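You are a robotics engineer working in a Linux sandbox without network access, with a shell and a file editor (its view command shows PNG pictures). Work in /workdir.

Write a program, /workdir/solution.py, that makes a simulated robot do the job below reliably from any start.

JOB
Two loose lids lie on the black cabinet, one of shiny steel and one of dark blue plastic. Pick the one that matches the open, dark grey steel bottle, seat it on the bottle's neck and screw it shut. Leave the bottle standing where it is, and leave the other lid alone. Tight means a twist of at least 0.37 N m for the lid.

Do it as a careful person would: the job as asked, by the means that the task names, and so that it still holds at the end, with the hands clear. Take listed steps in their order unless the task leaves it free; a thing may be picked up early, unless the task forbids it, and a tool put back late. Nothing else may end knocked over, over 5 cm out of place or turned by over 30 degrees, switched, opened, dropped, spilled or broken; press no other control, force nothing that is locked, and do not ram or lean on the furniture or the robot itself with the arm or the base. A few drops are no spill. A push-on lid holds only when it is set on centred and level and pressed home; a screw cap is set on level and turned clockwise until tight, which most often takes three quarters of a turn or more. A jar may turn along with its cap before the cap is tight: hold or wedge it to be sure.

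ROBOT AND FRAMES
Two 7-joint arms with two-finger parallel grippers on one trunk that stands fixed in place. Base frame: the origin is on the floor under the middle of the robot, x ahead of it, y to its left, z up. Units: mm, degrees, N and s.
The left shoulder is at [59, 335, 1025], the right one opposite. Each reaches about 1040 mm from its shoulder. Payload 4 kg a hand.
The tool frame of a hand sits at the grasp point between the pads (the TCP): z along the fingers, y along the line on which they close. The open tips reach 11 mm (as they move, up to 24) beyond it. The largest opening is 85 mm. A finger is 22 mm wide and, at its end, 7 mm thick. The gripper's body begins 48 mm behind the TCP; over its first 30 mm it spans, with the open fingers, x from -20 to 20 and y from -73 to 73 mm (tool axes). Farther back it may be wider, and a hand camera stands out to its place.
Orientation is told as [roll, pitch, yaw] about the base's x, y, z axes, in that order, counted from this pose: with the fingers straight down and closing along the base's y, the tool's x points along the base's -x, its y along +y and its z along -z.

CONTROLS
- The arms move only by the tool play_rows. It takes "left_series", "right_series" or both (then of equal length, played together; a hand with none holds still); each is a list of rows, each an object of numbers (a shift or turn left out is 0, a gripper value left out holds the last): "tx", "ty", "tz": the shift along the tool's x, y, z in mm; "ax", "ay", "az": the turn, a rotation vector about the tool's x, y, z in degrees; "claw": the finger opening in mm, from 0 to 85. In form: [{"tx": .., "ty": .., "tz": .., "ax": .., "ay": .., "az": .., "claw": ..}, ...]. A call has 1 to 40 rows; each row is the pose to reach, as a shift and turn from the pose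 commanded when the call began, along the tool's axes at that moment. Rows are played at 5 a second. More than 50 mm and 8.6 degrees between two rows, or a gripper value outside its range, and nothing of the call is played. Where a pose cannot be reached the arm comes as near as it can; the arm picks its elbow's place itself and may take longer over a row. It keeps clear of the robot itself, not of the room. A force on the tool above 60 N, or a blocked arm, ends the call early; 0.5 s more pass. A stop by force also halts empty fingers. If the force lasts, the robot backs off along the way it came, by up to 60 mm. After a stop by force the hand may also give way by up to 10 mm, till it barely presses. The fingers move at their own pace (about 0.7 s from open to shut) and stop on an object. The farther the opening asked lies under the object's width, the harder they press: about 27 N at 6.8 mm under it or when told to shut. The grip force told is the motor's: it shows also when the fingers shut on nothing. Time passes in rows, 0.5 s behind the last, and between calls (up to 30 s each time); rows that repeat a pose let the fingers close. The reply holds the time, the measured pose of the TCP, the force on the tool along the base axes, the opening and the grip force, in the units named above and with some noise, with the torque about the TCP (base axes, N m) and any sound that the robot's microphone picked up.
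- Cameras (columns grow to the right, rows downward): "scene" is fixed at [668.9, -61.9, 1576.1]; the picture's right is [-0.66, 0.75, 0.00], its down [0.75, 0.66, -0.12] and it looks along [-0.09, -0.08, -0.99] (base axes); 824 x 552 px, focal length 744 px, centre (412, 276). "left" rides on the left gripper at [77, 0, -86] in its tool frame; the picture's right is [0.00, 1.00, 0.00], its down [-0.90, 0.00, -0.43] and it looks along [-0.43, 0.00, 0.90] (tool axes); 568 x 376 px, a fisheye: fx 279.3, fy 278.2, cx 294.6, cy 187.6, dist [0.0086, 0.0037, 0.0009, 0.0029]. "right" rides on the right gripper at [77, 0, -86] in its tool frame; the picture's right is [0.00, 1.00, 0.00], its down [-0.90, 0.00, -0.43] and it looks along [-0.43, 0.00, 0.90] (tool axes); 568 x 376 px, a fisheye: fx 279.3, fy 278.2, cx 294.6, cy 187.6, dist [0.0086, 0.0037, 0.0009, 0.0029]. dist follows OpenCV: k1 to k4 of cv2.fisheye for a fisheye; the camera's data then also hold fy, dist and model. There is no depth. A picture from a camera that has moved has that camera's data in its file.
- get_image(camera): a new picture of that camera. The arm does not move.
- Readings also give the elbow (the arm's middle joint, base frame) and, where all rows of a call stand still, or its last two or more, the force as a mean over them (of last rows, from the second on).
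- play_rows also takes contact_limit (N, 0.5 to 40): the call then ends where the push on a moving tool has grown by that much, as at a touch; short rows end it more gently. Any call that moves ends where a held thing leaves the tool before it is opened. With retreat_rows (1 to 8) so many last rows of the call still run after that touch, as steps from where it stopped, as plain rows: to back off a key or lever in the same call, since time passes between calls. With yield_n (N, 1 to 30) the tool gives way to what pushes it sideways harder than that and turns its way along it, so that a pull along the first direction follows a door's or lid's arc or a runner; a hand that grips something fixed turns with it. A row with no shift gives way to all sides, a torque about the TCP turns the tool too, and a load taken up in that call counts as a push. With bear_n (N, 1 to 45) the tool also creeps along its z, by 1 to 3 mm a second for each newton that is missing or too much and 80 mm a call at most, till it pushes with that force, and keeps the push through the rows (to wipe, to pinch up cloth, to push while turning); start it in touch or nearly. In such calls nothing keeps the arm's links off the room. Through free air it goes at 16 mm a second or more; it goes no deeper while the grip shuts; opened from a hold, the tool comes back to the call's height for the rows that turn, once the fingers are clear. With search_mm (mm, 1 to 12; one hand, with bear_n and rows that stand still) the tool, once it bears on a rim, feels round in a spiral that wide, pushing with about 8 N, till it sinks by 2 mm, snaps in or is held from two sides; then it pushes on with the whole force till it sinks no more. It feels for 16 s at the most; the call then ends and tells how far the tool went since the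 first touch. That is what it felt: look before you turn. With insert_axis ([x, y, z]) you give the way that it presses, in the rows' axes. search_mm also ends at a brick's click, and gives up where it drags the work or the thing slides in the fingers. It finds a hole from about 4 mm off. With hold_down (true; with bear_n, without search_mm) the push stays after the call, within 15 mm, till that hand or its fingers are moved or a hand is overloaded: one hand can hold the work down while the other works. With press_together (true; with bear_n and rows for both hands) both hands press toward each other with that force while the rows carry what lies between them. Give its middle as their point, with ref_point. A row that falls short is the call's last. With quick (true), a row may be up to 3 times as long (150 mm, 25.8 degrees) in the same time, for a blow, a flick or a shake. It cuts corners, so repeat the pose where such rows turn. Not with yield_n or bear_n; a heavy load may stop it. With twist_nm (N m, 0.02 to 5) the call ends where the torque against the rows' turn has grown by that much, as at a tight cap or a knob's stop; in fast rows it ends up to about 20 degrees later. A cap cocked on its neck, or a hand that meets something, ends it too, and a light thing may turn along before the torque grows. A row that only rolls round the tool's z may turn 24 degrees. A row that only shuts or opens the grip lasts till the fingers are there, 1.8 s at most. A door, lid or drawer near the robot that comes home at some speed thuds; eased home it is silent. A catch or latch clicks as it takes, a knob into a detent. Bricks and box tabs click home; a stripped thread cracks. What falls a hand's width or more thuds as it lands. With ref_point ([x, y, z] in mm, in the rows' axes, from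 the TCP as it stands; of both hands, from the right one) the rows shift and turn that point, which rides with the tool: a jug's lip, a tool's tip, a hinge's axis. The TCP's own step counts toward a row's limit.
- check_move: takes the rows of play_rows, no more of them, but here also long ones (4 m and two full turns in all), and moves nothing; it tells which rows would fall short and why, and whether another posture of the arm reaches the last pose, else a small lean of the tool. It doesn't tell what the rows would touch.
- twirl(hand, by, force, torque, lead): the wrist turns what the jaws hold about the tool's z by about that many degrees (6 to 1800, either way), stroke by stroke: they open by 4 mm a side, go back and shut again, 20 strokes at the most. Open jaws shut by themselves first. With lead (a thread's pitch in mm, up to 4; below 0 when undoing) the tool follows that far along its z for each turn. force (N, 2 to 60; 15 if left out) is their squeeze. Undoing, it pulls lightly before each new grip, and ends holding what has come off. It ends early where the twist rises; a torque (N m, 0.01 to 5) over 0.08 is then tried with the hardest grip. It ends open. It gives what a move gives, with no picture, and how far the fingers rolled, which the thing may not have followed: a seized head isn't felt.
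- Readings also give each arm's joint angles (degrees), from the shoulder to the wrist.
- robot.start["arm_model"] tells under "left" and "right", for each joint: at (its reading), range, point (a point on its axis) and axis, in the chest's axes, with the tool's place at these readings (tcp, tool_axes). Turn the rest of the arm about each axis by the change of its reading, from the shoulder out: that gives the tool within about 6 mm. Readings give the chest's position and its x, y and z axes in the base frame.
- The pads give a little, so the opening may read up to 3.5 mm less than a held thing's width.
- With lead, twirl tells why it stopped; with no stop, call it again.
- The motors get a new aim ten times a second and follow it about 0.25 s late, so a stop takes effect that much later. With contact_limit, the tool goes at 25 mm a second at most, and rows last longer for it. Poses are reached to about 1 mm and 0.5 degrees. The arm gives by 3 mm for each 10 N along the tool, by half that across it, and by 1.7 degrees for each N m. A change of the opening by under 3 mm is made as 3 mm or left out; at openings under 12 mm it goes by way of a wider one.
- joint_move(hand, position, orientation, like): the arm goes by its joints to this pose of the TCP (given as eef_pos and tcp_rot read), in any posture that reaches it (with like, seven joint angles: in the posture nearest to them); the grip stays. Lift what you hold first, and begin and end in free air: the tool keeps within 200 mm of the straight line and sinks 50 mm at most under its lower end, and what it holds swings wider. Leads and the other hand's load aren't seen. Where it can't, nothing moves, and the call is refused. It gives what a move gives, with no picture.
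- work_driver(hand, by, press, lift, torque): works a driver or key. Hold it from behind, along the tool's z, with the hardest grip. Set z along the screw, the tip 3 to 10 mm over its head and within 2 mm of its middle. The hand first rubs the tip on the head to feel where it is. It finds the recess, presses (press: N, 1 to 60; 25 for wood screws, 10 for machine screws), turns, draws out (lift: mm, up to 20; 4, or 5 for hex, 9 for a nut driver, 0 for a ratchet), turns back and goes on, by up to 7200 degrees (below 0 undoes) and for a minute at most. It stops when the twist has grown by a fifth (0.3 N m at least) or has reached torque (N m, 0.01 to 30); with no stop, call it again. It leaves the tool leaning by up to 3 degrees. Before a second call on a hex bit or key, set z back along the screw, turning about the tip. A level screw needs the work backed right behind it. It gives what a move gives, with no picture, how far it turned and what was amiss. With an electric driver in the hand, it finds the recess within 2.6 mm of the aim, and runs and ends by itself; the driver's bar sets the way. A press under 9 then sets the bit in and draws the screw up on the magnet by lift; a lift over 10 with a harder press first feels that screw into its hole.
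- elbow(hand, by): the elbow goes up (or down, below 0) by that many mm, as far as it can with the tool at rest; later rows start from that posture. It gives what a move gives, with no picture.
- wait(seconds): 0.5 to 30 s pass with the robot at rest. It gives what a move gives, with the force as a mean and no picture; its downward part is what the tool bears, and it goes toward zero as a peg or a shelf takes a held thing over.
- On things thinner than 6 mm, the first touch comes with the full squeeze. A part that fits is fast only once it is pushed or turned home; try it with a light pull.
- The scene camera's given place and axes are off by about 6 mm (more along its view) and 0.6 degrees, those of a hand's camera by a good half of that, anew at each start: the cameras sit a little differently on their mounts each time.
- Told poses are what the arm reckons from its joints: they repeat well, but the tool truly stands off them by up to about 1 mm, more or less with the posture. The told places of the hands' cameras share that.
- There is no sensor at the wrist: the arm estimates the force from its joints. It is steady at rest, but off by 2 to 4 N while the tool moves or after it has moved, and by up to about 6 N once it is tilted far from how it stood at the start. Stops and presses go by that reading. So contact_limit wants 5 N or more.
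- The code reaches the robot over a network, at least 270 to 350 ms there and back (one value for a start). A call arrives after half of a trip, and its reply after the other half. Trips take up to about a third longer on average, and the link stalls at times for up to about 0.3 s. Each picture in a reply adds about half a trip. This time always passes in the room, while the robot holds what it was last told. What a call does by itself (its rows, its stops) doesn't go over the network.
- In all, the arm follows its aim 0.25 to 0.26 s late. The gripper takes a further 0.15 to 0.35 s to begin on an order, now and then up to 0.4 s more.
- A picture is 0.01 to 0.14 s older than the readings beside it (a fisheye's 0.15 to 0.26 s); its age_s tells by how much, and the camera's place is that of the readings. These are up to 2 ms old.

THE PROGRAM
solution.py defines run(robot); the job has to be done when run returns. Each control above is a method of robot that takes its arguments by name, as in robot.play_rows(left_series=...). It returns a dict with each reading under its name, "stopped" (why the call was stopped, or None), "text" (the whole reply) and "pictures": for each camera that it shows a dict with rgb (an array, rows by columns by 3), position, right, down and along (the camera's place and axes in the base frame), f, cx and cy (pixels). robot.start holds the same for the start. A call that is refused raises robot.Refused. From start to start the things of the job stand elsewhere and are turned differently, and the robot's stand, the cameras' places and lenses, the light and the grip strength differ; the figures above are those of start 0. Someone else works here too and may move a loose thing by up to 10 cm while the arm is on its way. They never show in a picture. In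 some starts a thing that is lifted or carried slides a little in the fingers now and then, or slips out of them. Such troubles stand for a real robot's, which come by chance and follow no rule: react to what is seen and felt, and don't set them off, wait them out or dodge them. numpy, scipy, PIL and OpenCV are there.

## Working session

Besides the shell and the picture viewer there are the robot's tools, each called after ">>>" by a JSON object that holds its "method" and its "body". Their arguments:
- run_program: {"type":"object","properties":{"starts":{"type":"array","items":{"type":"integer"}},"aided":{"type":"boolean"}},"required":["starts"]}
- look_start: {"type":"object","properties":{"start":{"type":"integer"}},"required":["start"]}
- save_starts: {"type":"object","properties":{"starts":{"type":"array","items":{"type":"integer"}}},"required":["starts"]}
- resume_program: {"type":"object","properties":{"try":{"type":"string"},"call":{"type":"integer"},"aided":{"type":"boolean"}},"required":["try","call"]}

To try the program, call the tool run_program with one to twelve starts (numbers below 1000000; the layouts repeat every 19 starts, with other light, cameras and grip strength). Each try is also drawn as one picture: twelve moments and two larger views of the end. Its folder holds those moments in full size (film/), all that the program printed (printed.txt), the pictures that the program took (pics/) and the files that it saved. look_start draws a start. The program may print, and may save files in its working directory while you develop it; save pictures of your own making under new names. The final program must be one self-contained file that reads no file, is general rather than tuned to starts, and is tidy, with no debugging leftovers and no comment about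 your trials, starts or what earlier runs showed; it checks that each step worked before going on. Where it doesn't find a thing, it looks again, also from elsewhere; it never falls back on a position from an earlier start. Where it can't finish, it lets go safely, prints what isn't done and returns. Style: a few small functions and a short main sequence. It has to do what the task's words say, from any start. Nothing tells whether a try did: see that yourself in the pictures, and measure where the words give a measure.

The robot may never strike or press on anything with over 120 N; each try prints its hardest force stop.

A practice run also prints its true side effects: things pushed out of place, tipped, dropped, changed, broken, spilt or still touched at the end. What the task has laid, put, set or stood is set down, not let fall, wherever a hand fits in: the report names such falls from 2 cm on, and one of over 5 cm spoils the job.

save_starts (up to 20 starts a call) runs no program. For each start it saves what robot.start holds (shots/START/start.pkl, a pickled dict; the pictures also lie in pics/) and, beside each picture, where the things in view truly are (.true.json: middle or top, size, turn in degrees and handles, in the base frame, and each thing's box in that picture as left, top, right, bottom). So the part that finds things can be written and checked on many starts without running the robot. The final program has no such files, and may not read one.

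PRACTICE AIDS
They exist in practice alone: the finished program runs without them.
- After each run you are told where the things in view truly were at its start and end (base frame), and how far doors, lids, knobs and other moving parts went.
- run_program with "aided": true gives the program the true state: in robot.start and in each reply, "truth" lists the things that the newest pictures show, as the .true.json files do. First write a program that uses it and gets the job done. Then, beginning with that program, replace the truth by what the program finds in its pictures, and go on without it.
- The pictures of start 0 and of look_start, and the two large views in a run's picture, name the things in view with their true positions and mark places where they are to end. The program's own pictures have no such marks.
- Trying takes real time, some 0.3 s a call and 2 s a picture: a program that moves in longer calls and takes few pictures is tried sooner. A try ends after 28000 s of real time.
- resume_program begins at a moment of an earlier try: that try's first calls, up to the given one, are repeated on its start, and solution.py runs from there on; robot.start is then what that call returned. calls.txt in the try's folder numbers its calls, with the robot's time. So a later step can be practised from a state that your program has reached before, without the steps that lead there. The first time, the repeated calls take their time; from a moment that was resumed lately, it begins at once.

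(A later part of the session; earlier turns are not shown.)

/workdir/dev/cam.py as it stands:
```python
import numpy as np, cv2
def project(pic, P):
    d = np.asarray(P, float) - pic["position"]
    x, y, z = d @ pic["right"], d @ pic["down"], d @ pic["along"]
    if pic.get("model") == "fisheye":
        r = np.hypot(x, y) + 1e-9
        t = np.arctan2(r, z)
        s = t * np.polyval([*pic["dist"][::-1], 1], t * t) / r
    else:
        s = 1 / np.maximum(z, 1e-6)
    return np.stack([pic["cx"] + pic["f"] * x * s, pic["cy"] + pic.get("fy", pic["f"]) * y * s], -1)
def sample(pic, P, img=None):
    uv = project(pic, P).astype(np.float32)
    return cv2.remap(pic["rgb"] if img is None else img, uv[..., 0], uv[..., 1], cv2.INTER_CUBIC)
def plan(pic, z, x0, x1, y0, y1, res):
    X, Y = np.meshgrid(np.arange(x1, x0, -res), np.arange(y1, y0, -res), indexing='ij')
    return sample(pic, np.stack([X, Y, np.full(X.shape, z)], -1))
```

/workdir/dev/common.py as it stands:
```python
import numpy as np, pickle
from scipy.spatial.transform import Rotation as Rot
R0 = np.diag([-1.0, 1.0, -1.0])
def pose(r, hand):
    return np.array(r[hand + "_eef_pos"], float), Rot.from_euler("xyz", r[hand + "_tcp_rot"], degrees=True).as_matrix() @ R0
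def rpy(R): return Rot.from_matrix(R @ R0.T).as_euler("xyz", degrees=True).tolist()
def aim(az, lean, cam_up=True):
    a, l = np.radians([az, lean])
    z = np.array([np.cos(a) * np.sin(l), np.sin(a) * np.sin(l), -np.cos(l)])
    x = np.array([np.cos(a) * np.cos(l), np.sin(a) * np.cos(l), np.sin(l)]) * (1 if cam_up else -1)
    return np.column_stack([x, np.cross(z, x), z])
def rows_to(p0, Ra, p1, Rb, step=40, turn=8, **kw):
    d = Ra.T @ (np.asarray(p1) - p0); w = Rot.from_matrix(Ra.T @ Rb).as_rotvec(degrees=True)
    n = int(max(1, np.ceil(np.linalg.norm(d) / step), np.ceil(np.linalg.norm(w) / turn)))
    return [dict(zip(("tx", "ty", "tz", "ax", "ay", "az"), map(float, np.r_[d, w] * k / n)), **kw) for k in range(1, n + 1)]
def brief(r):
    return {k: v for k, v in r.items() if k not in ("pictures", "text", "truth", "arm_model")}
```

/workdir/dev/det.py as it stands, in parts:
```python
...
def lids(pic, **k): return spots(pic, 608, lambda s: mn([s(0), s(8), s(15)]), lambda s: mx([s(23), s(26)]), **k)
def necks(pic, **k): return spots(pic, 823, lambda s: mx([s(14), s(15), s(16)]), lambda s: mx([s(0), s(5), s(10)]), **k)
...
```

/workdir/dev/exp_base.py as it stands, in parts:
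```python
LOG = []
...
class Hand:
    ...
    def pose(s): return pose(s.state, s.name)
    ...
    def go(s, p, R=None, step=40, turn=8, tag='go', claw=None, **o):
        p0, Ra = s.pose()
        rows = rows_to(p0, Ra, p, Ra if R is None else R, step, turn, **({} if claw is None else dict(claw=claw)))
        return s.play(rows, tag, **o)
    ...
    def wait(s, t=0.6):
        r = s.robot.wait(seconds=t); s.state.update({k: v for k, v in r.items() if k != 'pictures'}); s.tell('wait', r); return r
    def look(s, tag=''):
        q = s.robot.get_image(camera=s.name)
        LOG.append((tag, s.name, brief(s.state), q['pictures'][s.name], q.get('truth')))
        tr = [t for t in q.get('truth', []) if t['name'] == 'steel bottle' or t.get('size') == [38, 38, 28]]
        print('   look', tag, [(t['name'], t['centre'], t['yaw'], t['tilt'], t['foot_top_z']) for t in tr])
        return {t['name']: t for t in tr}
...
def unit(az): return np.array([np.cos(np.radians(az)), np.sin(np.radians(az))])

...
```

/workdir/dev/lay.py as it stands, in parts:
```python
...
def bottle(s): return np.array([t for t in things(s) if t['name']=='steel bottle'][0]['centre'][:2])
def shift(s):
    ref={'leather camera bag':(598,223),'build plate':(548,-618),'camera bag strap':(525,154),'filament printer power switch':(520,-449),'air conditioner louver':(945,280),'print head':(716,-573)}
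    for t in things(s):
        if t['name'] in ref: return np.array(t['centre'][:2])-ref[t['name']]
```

```bash
cd /workdir; d=$(ls -d runs/* | tail -1); echo $d; cat $d/printed.txt | cut -c1-300 | sed -E "s/, /,/g; s/q\[[^]]*\]//; s/steel bottle/B/; s/,\[[0-9.]+,[0-9.]+\]\)//g; s/\.0([],])/\1/g; s/ +/ /g" | grep -v -E "wait"
```

```text
runs/007_start0
 39.0 l go p[598.9,13.6,899.7] r[0.3,-62.3,-28.3] F[-1.1,0.2,1.7] T[-0.11,0.19,-0.01] g85.0 | F[1.4,0.5,1] T[0.01,0.11,0.18] 
 41.0 l go p[660.8,-17.8,747.5] r[-0.7,-62,-27.4] F[-1,2,0.5] T[-0.21,0.01,-0.17] g85.0 | F[1.1,0.5,0.6] T[0.12,0.13,0.22] 
 43.3 l go p[731,-55.9,706.4] r[0.5,-61.8,-28.5] F[-0.5,0.6,1.3] T[0,0.08,-0.16] g85.0 | F[1.1,0.5,0.6] T[0.12,0.14,0.22] 
 46.7 l grip p[730.9,-56,706.6] r[0.5,-61.8,-28.5] F[-0.8,0.8,1.3] T[0.07,0.16,-0.17] g71.0 | F[1.1,0.5,0.6] T[0.12,0.13,0.23] 
 look held [('B',[731,-56,702],-174,0,('lid',[691,-73,871],-33,0]
 48.8 r go p[725.4,-58.2,857.5] r[0.2,39.8,-157.8] F[0.6,0.7,1.1] T[-0.09,0.26,0.14] g37.1 | F[-1.5,1.3,1.4] T[-0.12,0.03,-0.17] 
 68.0 r search p[726.1,-58.3,830.3] r[-0.3,40.4,-157.9] F[0.5,1,7.5] T[0.14,0.21,0.21] g37.1 | F[0,-1.1,2.3] T[-0.23,0.08,-0.04] ['the right tool went since the first touch: [0.3,-0.7,0.2]']
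 look searched [('B',[732,-57,702],-173,1,('lid',[732,-56,816],-32,1]
 70.3 r grip p[726.2,-58.1,829.8] r[-0.4,40.4,-157.9] F[1.7,0.7,0.6] T[0.01,0.22,0.36] g50.4 | F[-0.8,-0.2,2.2] T[-0.2,-0.07,-0.26] 
 71.9 r path p[724.4,-58.9,836] r[0.4,21.5,-157.9] F[1.1,0.6,-0.8] T[0.2,0.18,0.17] g50.4 | F[-1.3,0.6,2.5] T[-0.11,0.01,-0.28] 
 73.7 r path p[726.8,-63,826.9] r[0.1,21.4,-128.3] F[1.7,-0.2,1.5] T[0.2,0.21,0.23] g50.4 | F[-1.1,0.9,2.2] T[-0.11,-0.02,-0.28] 
 75.2 r grip p[726.5,-62.6,827] r[0.1,21.4,-128.4] F[2.3,-0.3,1.4] T[0.25,0.3,0.28] g37.1 | F[-0.7,0.3,2.3] T[-0.05,0.08,-0.18] 
 77.8 r turn p[723.7,-55.6,825.9] r[0.5,21.3,172.3] F[0.6,0.1,0.4] T[0.54,0.7,0.36] g37.1 | F[0.5,-0.1,1.5] T[-0.11,-0.01,-0.06] 
 look turned [('B',[732,-57,702],-173,1,('lid',[733,-58,815],-92,0]
 79.7 r grip p[724.1,-56.5,826.2] r[0.9,21.7,172] F[1.2,-1.3,1.6] T[0.26,0.36,0.34] g50.4 | F[-0.3,0,1] T[-0.25,-0.24,-0.09] 
 82.3 r back p[726.9,-62.9,825.4] r[-0.1,21.4,-128.4] F[0.9,0.3,0] T[0.09,0.32,0.09] g50.4 | F[-1.2,1,1.1] T[-0.15,-0.07,-0.07] 
 84.3 r grip p[726.7,-62.2,825.6] r[-0.1,21.4,-128.3] F[0.1,-0.1,0.2] T[0.32,0.3,0.23] g37.4 | F[0.1,1,1.1] T[-0.23,-0.11,-0.03] 
 86.9 r turn p[724.1,-55.4,824.7] r[0.6,21.2,172.2] F[1,2.1,0.8] T[0.3,0.39,0.08] g37.4 | F[-0.3,-0.8,1.5] T[-0.06,-0.1,-0.13] 
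 look turned [('B',[732,-57,702],-173,0,('lid',[733,-57,814],-152,0]
 88.9 r grip p[724.7,-56.1,825.9] r[0.7,21.7,172.2] F[2.1,0.4,0.3] T[0.17,0.38,0.07] g50.4 | F[-0.3,0.2,1.4] T[-0.27,-0.12,-0.19] 
 91.6 r back p[726.4,-62.8,825.1] r[0.2,21.5,-128.3] F[1.7,1.1,-0.5] T[-0.03,0.53,0.2] g50.4 | F[-0.4,0.7,0.9] T[-0.22,-0.07,-0.21] 
 93.7 r grip p[726.6,-62.5,825.6] r[0,21.6,-128] F[0.6,1.3,1.4] T[0.06,0.36,0.18] g36.8 | F[0.7,0.9,1.4] T[-0.23,-0.02,-0.25] 
 96.2 r turn p[723.9,-55.9,824.9] r[0.3,21.5,172] F[-0.2,1.1,0.6] T[0.39,0.52,0.23] g36.8 | F[2.1,-1.1,2.3] T[0.05,-0.05,-0.15] 
 look turned [('B',[732,-57,702],-173,0,('lid',[733,-57,814],148,0]
 98.3 r grip p[724.3,-56.4,824.9] r[0.4,21.6,172.1] F[0.9,0.5,0.5] T[0.05,0.21,0.04] g50.0 | F[-0.7,0.8,2] T[-0.34,-0.12,-0.3] 
 100.9 r back p[726.8,-63.2,824.2] r[0,21.3,-128.3] F[1.2,2.4,0.5] T[-0.27,0.39,0.35] g50.0 | F[-0.6,1.1,1.8] T[-0.22,0.02,-0.24] 
 102.8 r grip p[726.7,-62.2,824.9] r[0,21.4,-128.3] F[0.4,1.6,1.8] T[-0.22,0.29,0.22] g37.1 | F[-0.5,0.9,2.1] T[-0.18,-0.16,-0.12] 
 105.5 r turn p[724,-55.7,824.1] r[0.4,21.3,171.9] F[1.4,1.7,1.5] T[0.46,0.72,0.22] g37.1 | F[0.2,-0.2,2.6] T[-0.3,0.2,-0.38] 
 look turned [('B',[732,-57,702],-173,0,('lid',[732,-57,813],88,0]
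 107.4 r grip p[724.2,-56.2,824.7] r[0.7,21.7,172] F[2.4,0.1,1.5] T[0.25,0.71,0.3] g50.4 | F[-1.2,0.4,2.6] T[-0.33,0.07,-0.15] 
 110.0 r back p[727,-63.1,823.8] r[-0.1,21.4,-128.4] F[1.7,0.8,1] T[0.02,0.46,0.2] g50.4 | F[-1.9,1.2,2] T[-0.26,0.14,-0.11] 
 112.1 r grip p[726.6,-62.6,824.4] r[-0.2,21.4,-128.4] F[1.4,0.5,1.1] T[0.13,0.53,0.26] g37.4 | F[-0.5,1,1.5] T[-0.39,0.08,-0.19] 
 113.9 r step p[725.2,-61.3,824.2] r[-0.2,21.4,-142.7] F[0.6,1.1,1.1] T[0.26,0.54,0.54] g37.4 | F[-0.3,1.6,1.1] T[-0.23,-0.08,-0.65] 
 look [('B',[732,-56,702],-174,0,('lid',[732,-57,813],74,0]
 116.2 r step p[724.5,-59.7,824] r[0.2,21.4,-157.6] F[2.1,1.7,1.8] T[0.19,0.8,0.53] g37.4 | F[0,-0.3,2.2] T[-0.13,-0.06,-0.43] 
 look [('B',[731,-57,702],-174,0,('lid',[732,-57,813],63,0]
 118.5 r step p[724,-57.5,824.1] r[0.2,21.5,-172] F[-0.3,1,1.1] T[0.48,0.5,0.89] g37.1 | F[2.5,0.1,2.1] T[-0.21,-0.04,-1.02] 
 look [('B',[732,-57,702],-174,0,('lid',[732,-57,813],60,0]
 120.9 r step p[725,-56.2,824] r[0.4,21.6,172.8] F[4.6,1.7,1.3] T[0.22,0.52,0.77] g37.4 | F[-1.7,-0.1,1.3] T[0.01,-0.07,-0.81] 
 look [('B',[730,-57,702],-174,0,('lid',[730,-57,813],57,0]
 122.7 r grip p[724.3,-57,824.1] r[0.3,21.7,171.8] F[2.7,0.8,1.2] T[0.16,0.54,0.17] g50.4 | F[-0.8,1.3,1.3] T[-0.21,-0.13,-0.04] 
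 126.2 r back p[726.5,-62,823.2] r[-0.2,21.3,-128.4] F[1.6,0.4,0.3] T[0.12,0.38,0.19] g50.4 | F[-1.2,0.8,1.1] T[-0.04,-0.06,-0.06] 
 128.9 r grip p[726.7,-62.2,823.3] r[-0.3,21.3,-128.4] F[1.8,1.2,0.3] T[0.1,0.43,0.16] g37.1 | F[-0.5,0.2,1] T[-0.07,0.05,-0.07] 
 130.8 r step p[725.7,-60.9,823.7] r[0,21.5,-142.3] F[1.2,1.3,0.7] T[0.11,0.43,0.68] g37.1 | F[-2.1,-0.6,2.2] T[0.02,-0.14,-0.74] 
 look [('B',[732,-57,702],-174,0,('lid',[731,-58,813],57,0]
 133.1 r step p[725,-59.4,823.2] r[0,21.6,-157.2] F[-0.8,1.6,0.5] T[0.46,0.44,0.68] g37.1 | F[0.8,-0.8,1.7] T[-0.33,-0.02,-0.61] 
 look [('B',[732,-57,702],-174,0,('lid',[732,-57,813],56,0]
 135.4 r step p[724.8,-57.6,823.5] r[0.1,21.6,-172.3] F[2.1,1,1.4] T[0.3,0.74,0.72] g36.8 | F[-1,-0.6,1.9] T[-0.36,0.1,-0.66] 
 look [('B',[731,-57,702],-174,0,('lid',[731,-57,813],56,0]
 137.8 r step p[724.8,-55.6,823.8] r[0.2,21.9,172.6] F[4,1.1,0.2] T[0.28,0.7,0.57] g37.4 | F[-2.8,-0.6,3] T[-0.06,-0.09,-0.68] 
 look [('B',[731,-57,702],-174,0,('lid',[730,-57,813],57,0]
 139.7 r grip p[724.3,-56.4,823.7] r[0.6,21.6,172.2] F[0.5,0.8,-0.3] T[0.04,0.25,0.11] g50.4 | F[1,1.6,2.8] T[-0.14,0.39,-0.45] 
 142.3 r back p[726.9,-63.3,823.5] r[0,21.2,-128.4] F[1.1,1.2,1.3] T[-0.1,0.32,0.26] g50.4 | F[1.1,1.6,2.2] T[0,0.4,-0.51] 
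 144.4 r grip p[726.9,-62.9,824] r[-0.1,21.3,-128.1] F[0.3,2.3,0.9] T[-0.05,0.36,0.2] g37.1 | F[1.8,0.6,2.2] T[-0.09,0.23,-0.33] 
 146.2 r step p[726.1,-61,823.8] r[-0.2,21.6,-142.3] F[4.5,3,0.6] T[0.19,0.56,0.77] g37.1 | F[-2.4,-1,1.9] T[-0.07,-0.14,-0.68] 
 look [('B',[731,-58,702],-175,0,('lid',[730,-59,813],56,0]
 148.7 r step p[724.4,-59.5,823.9] r[0.1,21.6,-156.9] F[1.4,0,0.3] T[0.36,0.67,1.06] g37.1 | F[-0.3,0.8,0.5] T[-0.35,0,-0.98] 
 look [('B',[732,-57,702],-175,0,('lid',[732,-57,813],56,0]
 151.1 r step p[725.2,-57.6,824.3] r[0.3,21.5,-172.5] F[3.1,1.8,1] T[0.29,0.47,0.77] g36.8 | F[-2.2,0.2,2.4] T[-0.23,0.08,-0.77] 
 look [('B',[731,-57,702],-175,0,('lid',[730,-57,813],56,0]
 153.3 r step p[724.4,-56.1,824.1] r[0.3,21.6,172.5] F[0.5,2.3,1.1] T[0.18,0.38,0.52] g37.4 | F[-0.2,-1.6,1.8] T[-0.13,0.05,-0.54] 
 look [('B',[732,-57,702],-175,0,('lid',[732,-57,813],56,0]
 155.2 r grip p[724.4,-56.4,824] r[0.4,21.6,172] F[1.2,1.2,0.1] T[-0.12,0.16,-0.03] g50.4 | F[-0.3,0.9,1.7] T[-0.25,-0.13,-0.19] 
 157.9 r back p[726.9,-62.9,823.3] r[-0.1,21.5,-128.3] F[1.4,0.2,-0.7] T[0.23,0.32,0.36] g50.4 | F[-0.5,1.4,1] T[-0.18,-0.08,-0.22] 
 159.3 l grip p[731,-56.1,706.4] r[0.6,-61.7,-28.6] F[-0.6,0.8,1.1] T[-0.17,-0.13,-0.28] g85.0 | F[1.2,0.5,-1] T[0.2,0.32,0.34] 
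 look end [('B',[732,-56,701],-174,0,('lid',[732,-56,812],57,0]
```

```bash
cd /workdir; cat > dev/room.py <<'EOF'
import sys; sys.path.insert(0,'/workdir/dev')
from common import *; from lay import *
LIDS={0:(632,-4),1:(649,14),2:(631,-51),3:(638,2),4:(668,38),5:(673,37),6:(638,13),7:(660,25),8:(628,-8),9:(687,49),10:(640,-60),11:(667,-17),12:(559,-9),13:(631,-6),14:(642,-62),15:(684,51),16:(676,37),17:(602,-20),18:(667,30)}
def grid(xs,ys,zs): return np.array([(x,y,z) for x in xs for y in ys for z in zs],float)
def handpts(gap):
    h=gap/2; tip=11+ (85-gap)*0.28; k=63+10*gap/85
    P=[grid((-11,11),(-h-7,h+7),np.linspace(-16,tip,4))]
    for t in np.linspace(0,1,4): P.append(grid((-14,14),(-(h+18+(k-h-18)*t),h+18+(k-h-18)*t),[-20-28*t]))
    P.append(grid((-20,20),np.linspace(-k,k,7),(-48,-63,-78)))
    a=np.linspace(0,2*np.pi,12,endpoint=False)
    for z in range(-90,-360,-20): r=38 if z>-150 else 47; P.append(np.c_[r*np.cos(a),r*np.sin(a),np.full(12,z)])
    P.append(grid((55,77,100),(-22,0,22),(-80,-100,-120)))
    P.append(grid((50,70,88),(-47,-20,20,47),(-160,-195)))
    return np.vstack(P)
def box(P,c,size,yaw,z0,z1):
    u=np.array([np.cos(np.radians(yaw)),np.sin(np.radians(yaw))]); d=P[:,:2]-c
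    q=np.c_[abs(d@u)-size[0]/2,abs(d@[-u[1],u[0]])-size[1]/2,abs(P[:,2]-(z0+z1)/2)-(z1-z0)/2]
    return (np.linalg.norm(np.maximum(q,0),axis=1)+np.minimum(q.max(1),0)).min()
S=np.array([(690,143,690),(689,100,662),(650,67,615),(579,47,585),(511,56,584),(444,96,584)],float)
STRAP=np.vstack([np.linspace(a,b,8) for a,b in zip(S,S[1:])])
def clear(P,sh,bottle=None):
    Q=P-np.r_[sh,0]
    d={'bag':min(box(Q,(598,223),(238,134),-43,580,735),box(Q,(598-20,223-21),(241,100),-43,735,826)),
       'strap':np.linalg.norm(Q[:,None]-STRAP,axis=2).min()-4,
       'table':box(Q,(648,-275-424),(600,600),45,0,722),
       'spray':min(box(Q,(842,-283),(98,60),155,580,760),box(Q,(865,-295),(115,32),155,760,845)),
       'alc':box(Q,(792,170),(68,54),-45,580,749)}
    if bottle is not None:
        r=np.interp(P[:,2],[580,700,792,823],[36,36,19,16]); d['bottle']=np.hypot(np.maximum(np.linalg.norm(P[:,:2]-bottle,axis=1)-r,-50),np.maximum(P[:,2]-823,0)).min()
        d['bottle']=min(d['bottle'],(np.linalg.norm(P[:,:2]-bottle,axis=1)-r)[P[:,2]<823].min())
    k=min(d,key=d.get); return d[k],k
def holdclear(b,sh,az,lean=62,z=706):
    R=aim(az,lean,False); H=handpts(85)@R.T; c=np.r_[b,z]
    path=[c-t*R[:,2] for t in (0,30,60,90)]+[c-90*R[:,2]+[0,0,h] for h in (40,80)]
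    return clear(np.vstack([H+p for p in path]),sh)
def pickclear(l,b,sh,az,lean=38):
    R=aim(az,lean); H=handpts(56)@R.T; c=np.r_[l,594]-18*R[:,2]
    return clear(np.vstack([H+c+[0,0,h] for h in range(0,240,30)]),sh,b)
if __name__=='__main__':
    A=range(-50,91,10)
    print('hold'.ljust(22),*[f'{a:4d}' for a in A])
    for s in range(19):
        b=bottle(s); print(f'{s:2d} {b[0]:4.0f} {b[1]:4.0f} L{np.degrees(np.arctan2(b[1]-335,b[0]-59)):3.0f} R{np.degrees(np.arctan2(b[1]+335,b[0]-59)):3.0f} ',*[f'{c:3.0f}{k[0]}' for c,k in (holdclear(b,shift(s),a) for a in A)])
    A=range(-40,101,10)
    print('pick'.ljust(10),*[f'{a:5d}' for a in A])
    for s in range(19):
        b=bottle(s); l=np.array(LIDS[s]); print(f'{s:2d} d={np.linalg.norm(b-l):4.0f} ',*[f'{c:3.0f}{k[:2]}' for c,k in (pickclear(l,b,shift(s),a) for a in A)])
EOF
python3 dev/room.py
```

```text
hold                    -50  -40  -30  -20  -10    0   10   20   30   40   50   60   70   80   90
 0  731  -56 L-30 R 23  -43b  -3b  -1b  24b  47b  66b  81b  92b  91t  67t  30t  10t   3t  10t   7s
 1  760 -177 L-36 R 13   21b  69s  60s  51s  43s  31t  26t  21t  -8t -19t -29t -31t -29t -24t -21s
 2  772    5 L-25 R 25  -45b -45b -36b -18b -14b   5b  28b  48b  65b  76s  54t  43t  42t  18s -14s
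 3  791   17 L-23 R 26  -44b -44b -44b -24b -11b  -4b  20b  44b  62a  68a  55t  51t  52t   3s -10s
 4  832   24 L-22 R 25  -28b -43b -43b -41b -14b  12b  33b  49a  56a  57a  60a  64s  18s -12s -15s
 5  796 -175 L-35 R 12   11b  37s  28s  19s  12s  11s  12s  -3t -13t -23t -23t -27s -24s -27s -22s
 6  814   89 L-18 R 29  -41b -44b -43b -32b -10b  12b  25b  51b  59a  61a  57t  61t  31s -11s -15s
 7  746  -30 L-28 R 24  -44b -30b -10b  -1b  19b  40b  58b  73b  82b  78t  39t  24t  26t  23t  -1s
 8  709  -51 L-31 R 24  -36b -13b   5b  27b  46b  61b  73b  80b  88b  81t  49t  13t   0t  -0t  10t
 9  668  -49 L-32 R 25   31b  55b  72b  85b  93b 100b 111b 110t  99t  84t  67t  39t  10t  -6t -13t
10  796  -60 L-28 R 20  -40b -40b  -4b  32b  49b  71b  97b  96s  66t  28t  23t  23t   7s -14s -24s
11  777  130 L-16 R 33  -66b -63b -62b -44b -41b -42b -45b -32b -22b  -8b   2b   9b  14s  17s  19a
12  651   91 L-22 R 36  -48b -45b -43b -45b -32b -25b -18b -11b  -7b  -1b   6b   8b   9b  14b  22b
13  689  -92 L-34 R 21    7b  25b  50b  72b  90b 102b 100t  86t  70t  54t  34t  -0t -10t -15t  -9t
14  802   -4 L-25 R 24  -43b -43b -43b -15b  10b  19b  43b  67b  81a  71t  43t  46t  35s  -9s -15s
15  792 -169 L-35 R 13   43b  52t  42t  30t  18t  14t  14t   3t -19t -36t -39t -39t -37t -33t -27s
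16  779   19 L-24 R 26  -45b -37b -20b -11b   6b  27b  45b  60b  70b  77b  50t  25t  31t  25t  -3s
17  674 -109 L-36 R 20   31b  71b  85t  76t  66t  57t  44t  31t  23t  16t -15t -24t -29t -29t -20t
18  733  -68 L-31 R 22  -40b   4b   9b  35b  58b  78b  93b  99t  80t  57t  21t   5t  -4t   3t   7s
pick         -40   -30   -20   -10     0    10    20    30    40    50    60    70    80    90   100
 0 d= 112   -2ba   6ba  12st  16st  20st  24st  24st  24st  24st  26st  15bo   6bo   1bo  -7bo -17bo
 1 d= 221  -19ba -14ba  -7ba  -3ba   5ba  10st  13st  13st  12st  13st  15st  19st  23st  29st  19bo
 2 d= 152   31st  34st  39st  45st  52st  60st  68st  69st  69st  71st  74st  78st  61ta  54ta  56ta
 3 d= 154  -10ba  -1ba   5ba  11ba  16st  19st  21st  19st  20st  21st  24st  28st  32st  38st  44st
 4 d= 165  -33ba -31ba -30ba -22ba -15ba -13ba  -2st   1st   3st  -0st   3st   7st   8st  12st  17st
 5 d= 245  -36ba -27ba -29ba -22ba -15ba -12ba  -4ba   0st   3st   4st   5st   9st  11st  14st  19st
 6 d= 192   36st  38st  42st  48st  55st  64st  73st  77st  78st  79st  82st  70ta  53ta  47ta  51ta
 7 d= 102  -19ba -27ba -18ba -11ba  -7ba   2ba   6st   5st   7st   9st   2bo  -6bo -11bo -20bo -29bo
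 8 d=  92    3ba  12ba  15st  19st  23st  26st  26bo  22bo  20bo  12bo  -0bo -12bo -18bo -25bo -33bo
 9 d= 100  -16ba -15ba  -6ba  -2ba  -7bo -12bo -20bo -30bo -29bo -23bo -35bo -29bo -32bo -30bo -33bo
10 d= 156   38st  39st  43st  49st  56st  65st  75st  79st  80st  82st  84ta  68ta  51ta  44ta  48bo
11 d= 184   32st  35st  40st  46st  53st  61st  70st  71st  71st  73st  76st  76ta  59ta  52ta  54ta
12 d= 136   35st  39st  42st  46st  51st  54st  54st  54st  56st  59st  64st  69st  75st  69ta  62ta
13 d= 104   -0ba   8ba  13st  17st  21st  25st  23bo  11bo   0bo  -6bo -12bo -21bo -34bo -20bo -28bo
14 d= 170   39st  40st  44st  50st  57st  66st  76st  82st  83st  84st  82ta  66ta  49ta  42ta  47ta
15 d= 245  -19ba -15ba  -8ba  -4ba   4ba   9st  12st  12st  11st  12st  14st  18st  22st  28st  21bo
16 d= 105  -12ba  -2ba   5ba  10ba  16st  21st  22st  22st  21st  23st  26st  19bo   7bo  -2bo  -7bo
17 d= 114   34st  36st  41st  47st  47bo  44bo  37bo  25bo  14bo   7bo   1bo  -7bo -19bo -22bo -22bo
18 d= 118  -27ba -27ba -23ba -15ba -11ba  -7ba   3st   4st   5st   6st   1bo -10bo -20bo -13bo -26bo
```

```bash
cd /workdir; cat dev/common.py dev/exp_base.py dev/cam.py > solution.py; sed -n '3,$p' dev/det.py | sed '/^if __name__/,$d' >> solution.py; cat >> solution.py <<'EOF'
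CAM = np.array([77, 0, -86.])
def run(robot):
    try: main(robot)
    finally: pickle.dump(LOG, open('log.pkl', 'wb'))
def main(robot):
    st = dict(robot.start)
    pic = st['pictures']['scene']
    LOG.append(('scene', 'scene', brief(st), pic, st['truth']))
    b = np.array(necks(pic, centre=(720, -20), span=260)[0][1:], float); l = np.array(lids(pic, span=260)[0][1:], float)
    sn, hn = ('right', 'left') if b[1] < -80 else ('left', 'right')
    S, H = Hand(robot, sn, st), Hand(robot, hn, st)
    side = 1 if sn == 'left' else -1
    H.go([380, -side * 340, 1060], claw=0); H.wait(); print('GRIP', st[hn + '_gripper_force'])
    p, R = S.pose()
    S.go(p, aim(90, 0), claw=0); S.wait(); print('GRIP', st[sn + '_gripper_force'])
    S.go(p + [30, 0, 0], aim(0, 15), claw=85)
    M = (b + l) / 2
    for dx, lean, ys in ((-140, 28, (1, 0, -1)), (-50, 18, (-1, 0, 1)), (40, 8, (1, 0, -1))):
        for k in ys:
            dy = 90 * k * side
            R = aim(-side * 15, lean if dx < 0 else 14)
            S.go(np.r_[M + (dx, dy + side * 30), 1080] - R @ CAM, R); S.look('survey')
    own = np.degrees(np.arctan2(b[1] - side * 335, b[0] - 59))
    for da, back, h in ((-35, 30, 170), (0, 30, 170), (35, 30, 170), (0, 90, 170)):
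        R = aim(own + da, 30)
        S.go(np.r_[b - back * unit(own + da), 823 + h] - R @ CAM, R); S.look('neck')
    R = aim(20, 30)
    S.go(np.r_[l - 40 * unit(20), 990] - R @ CAM, R); S.look('lid')
EOF
```

```text
(no output)
```

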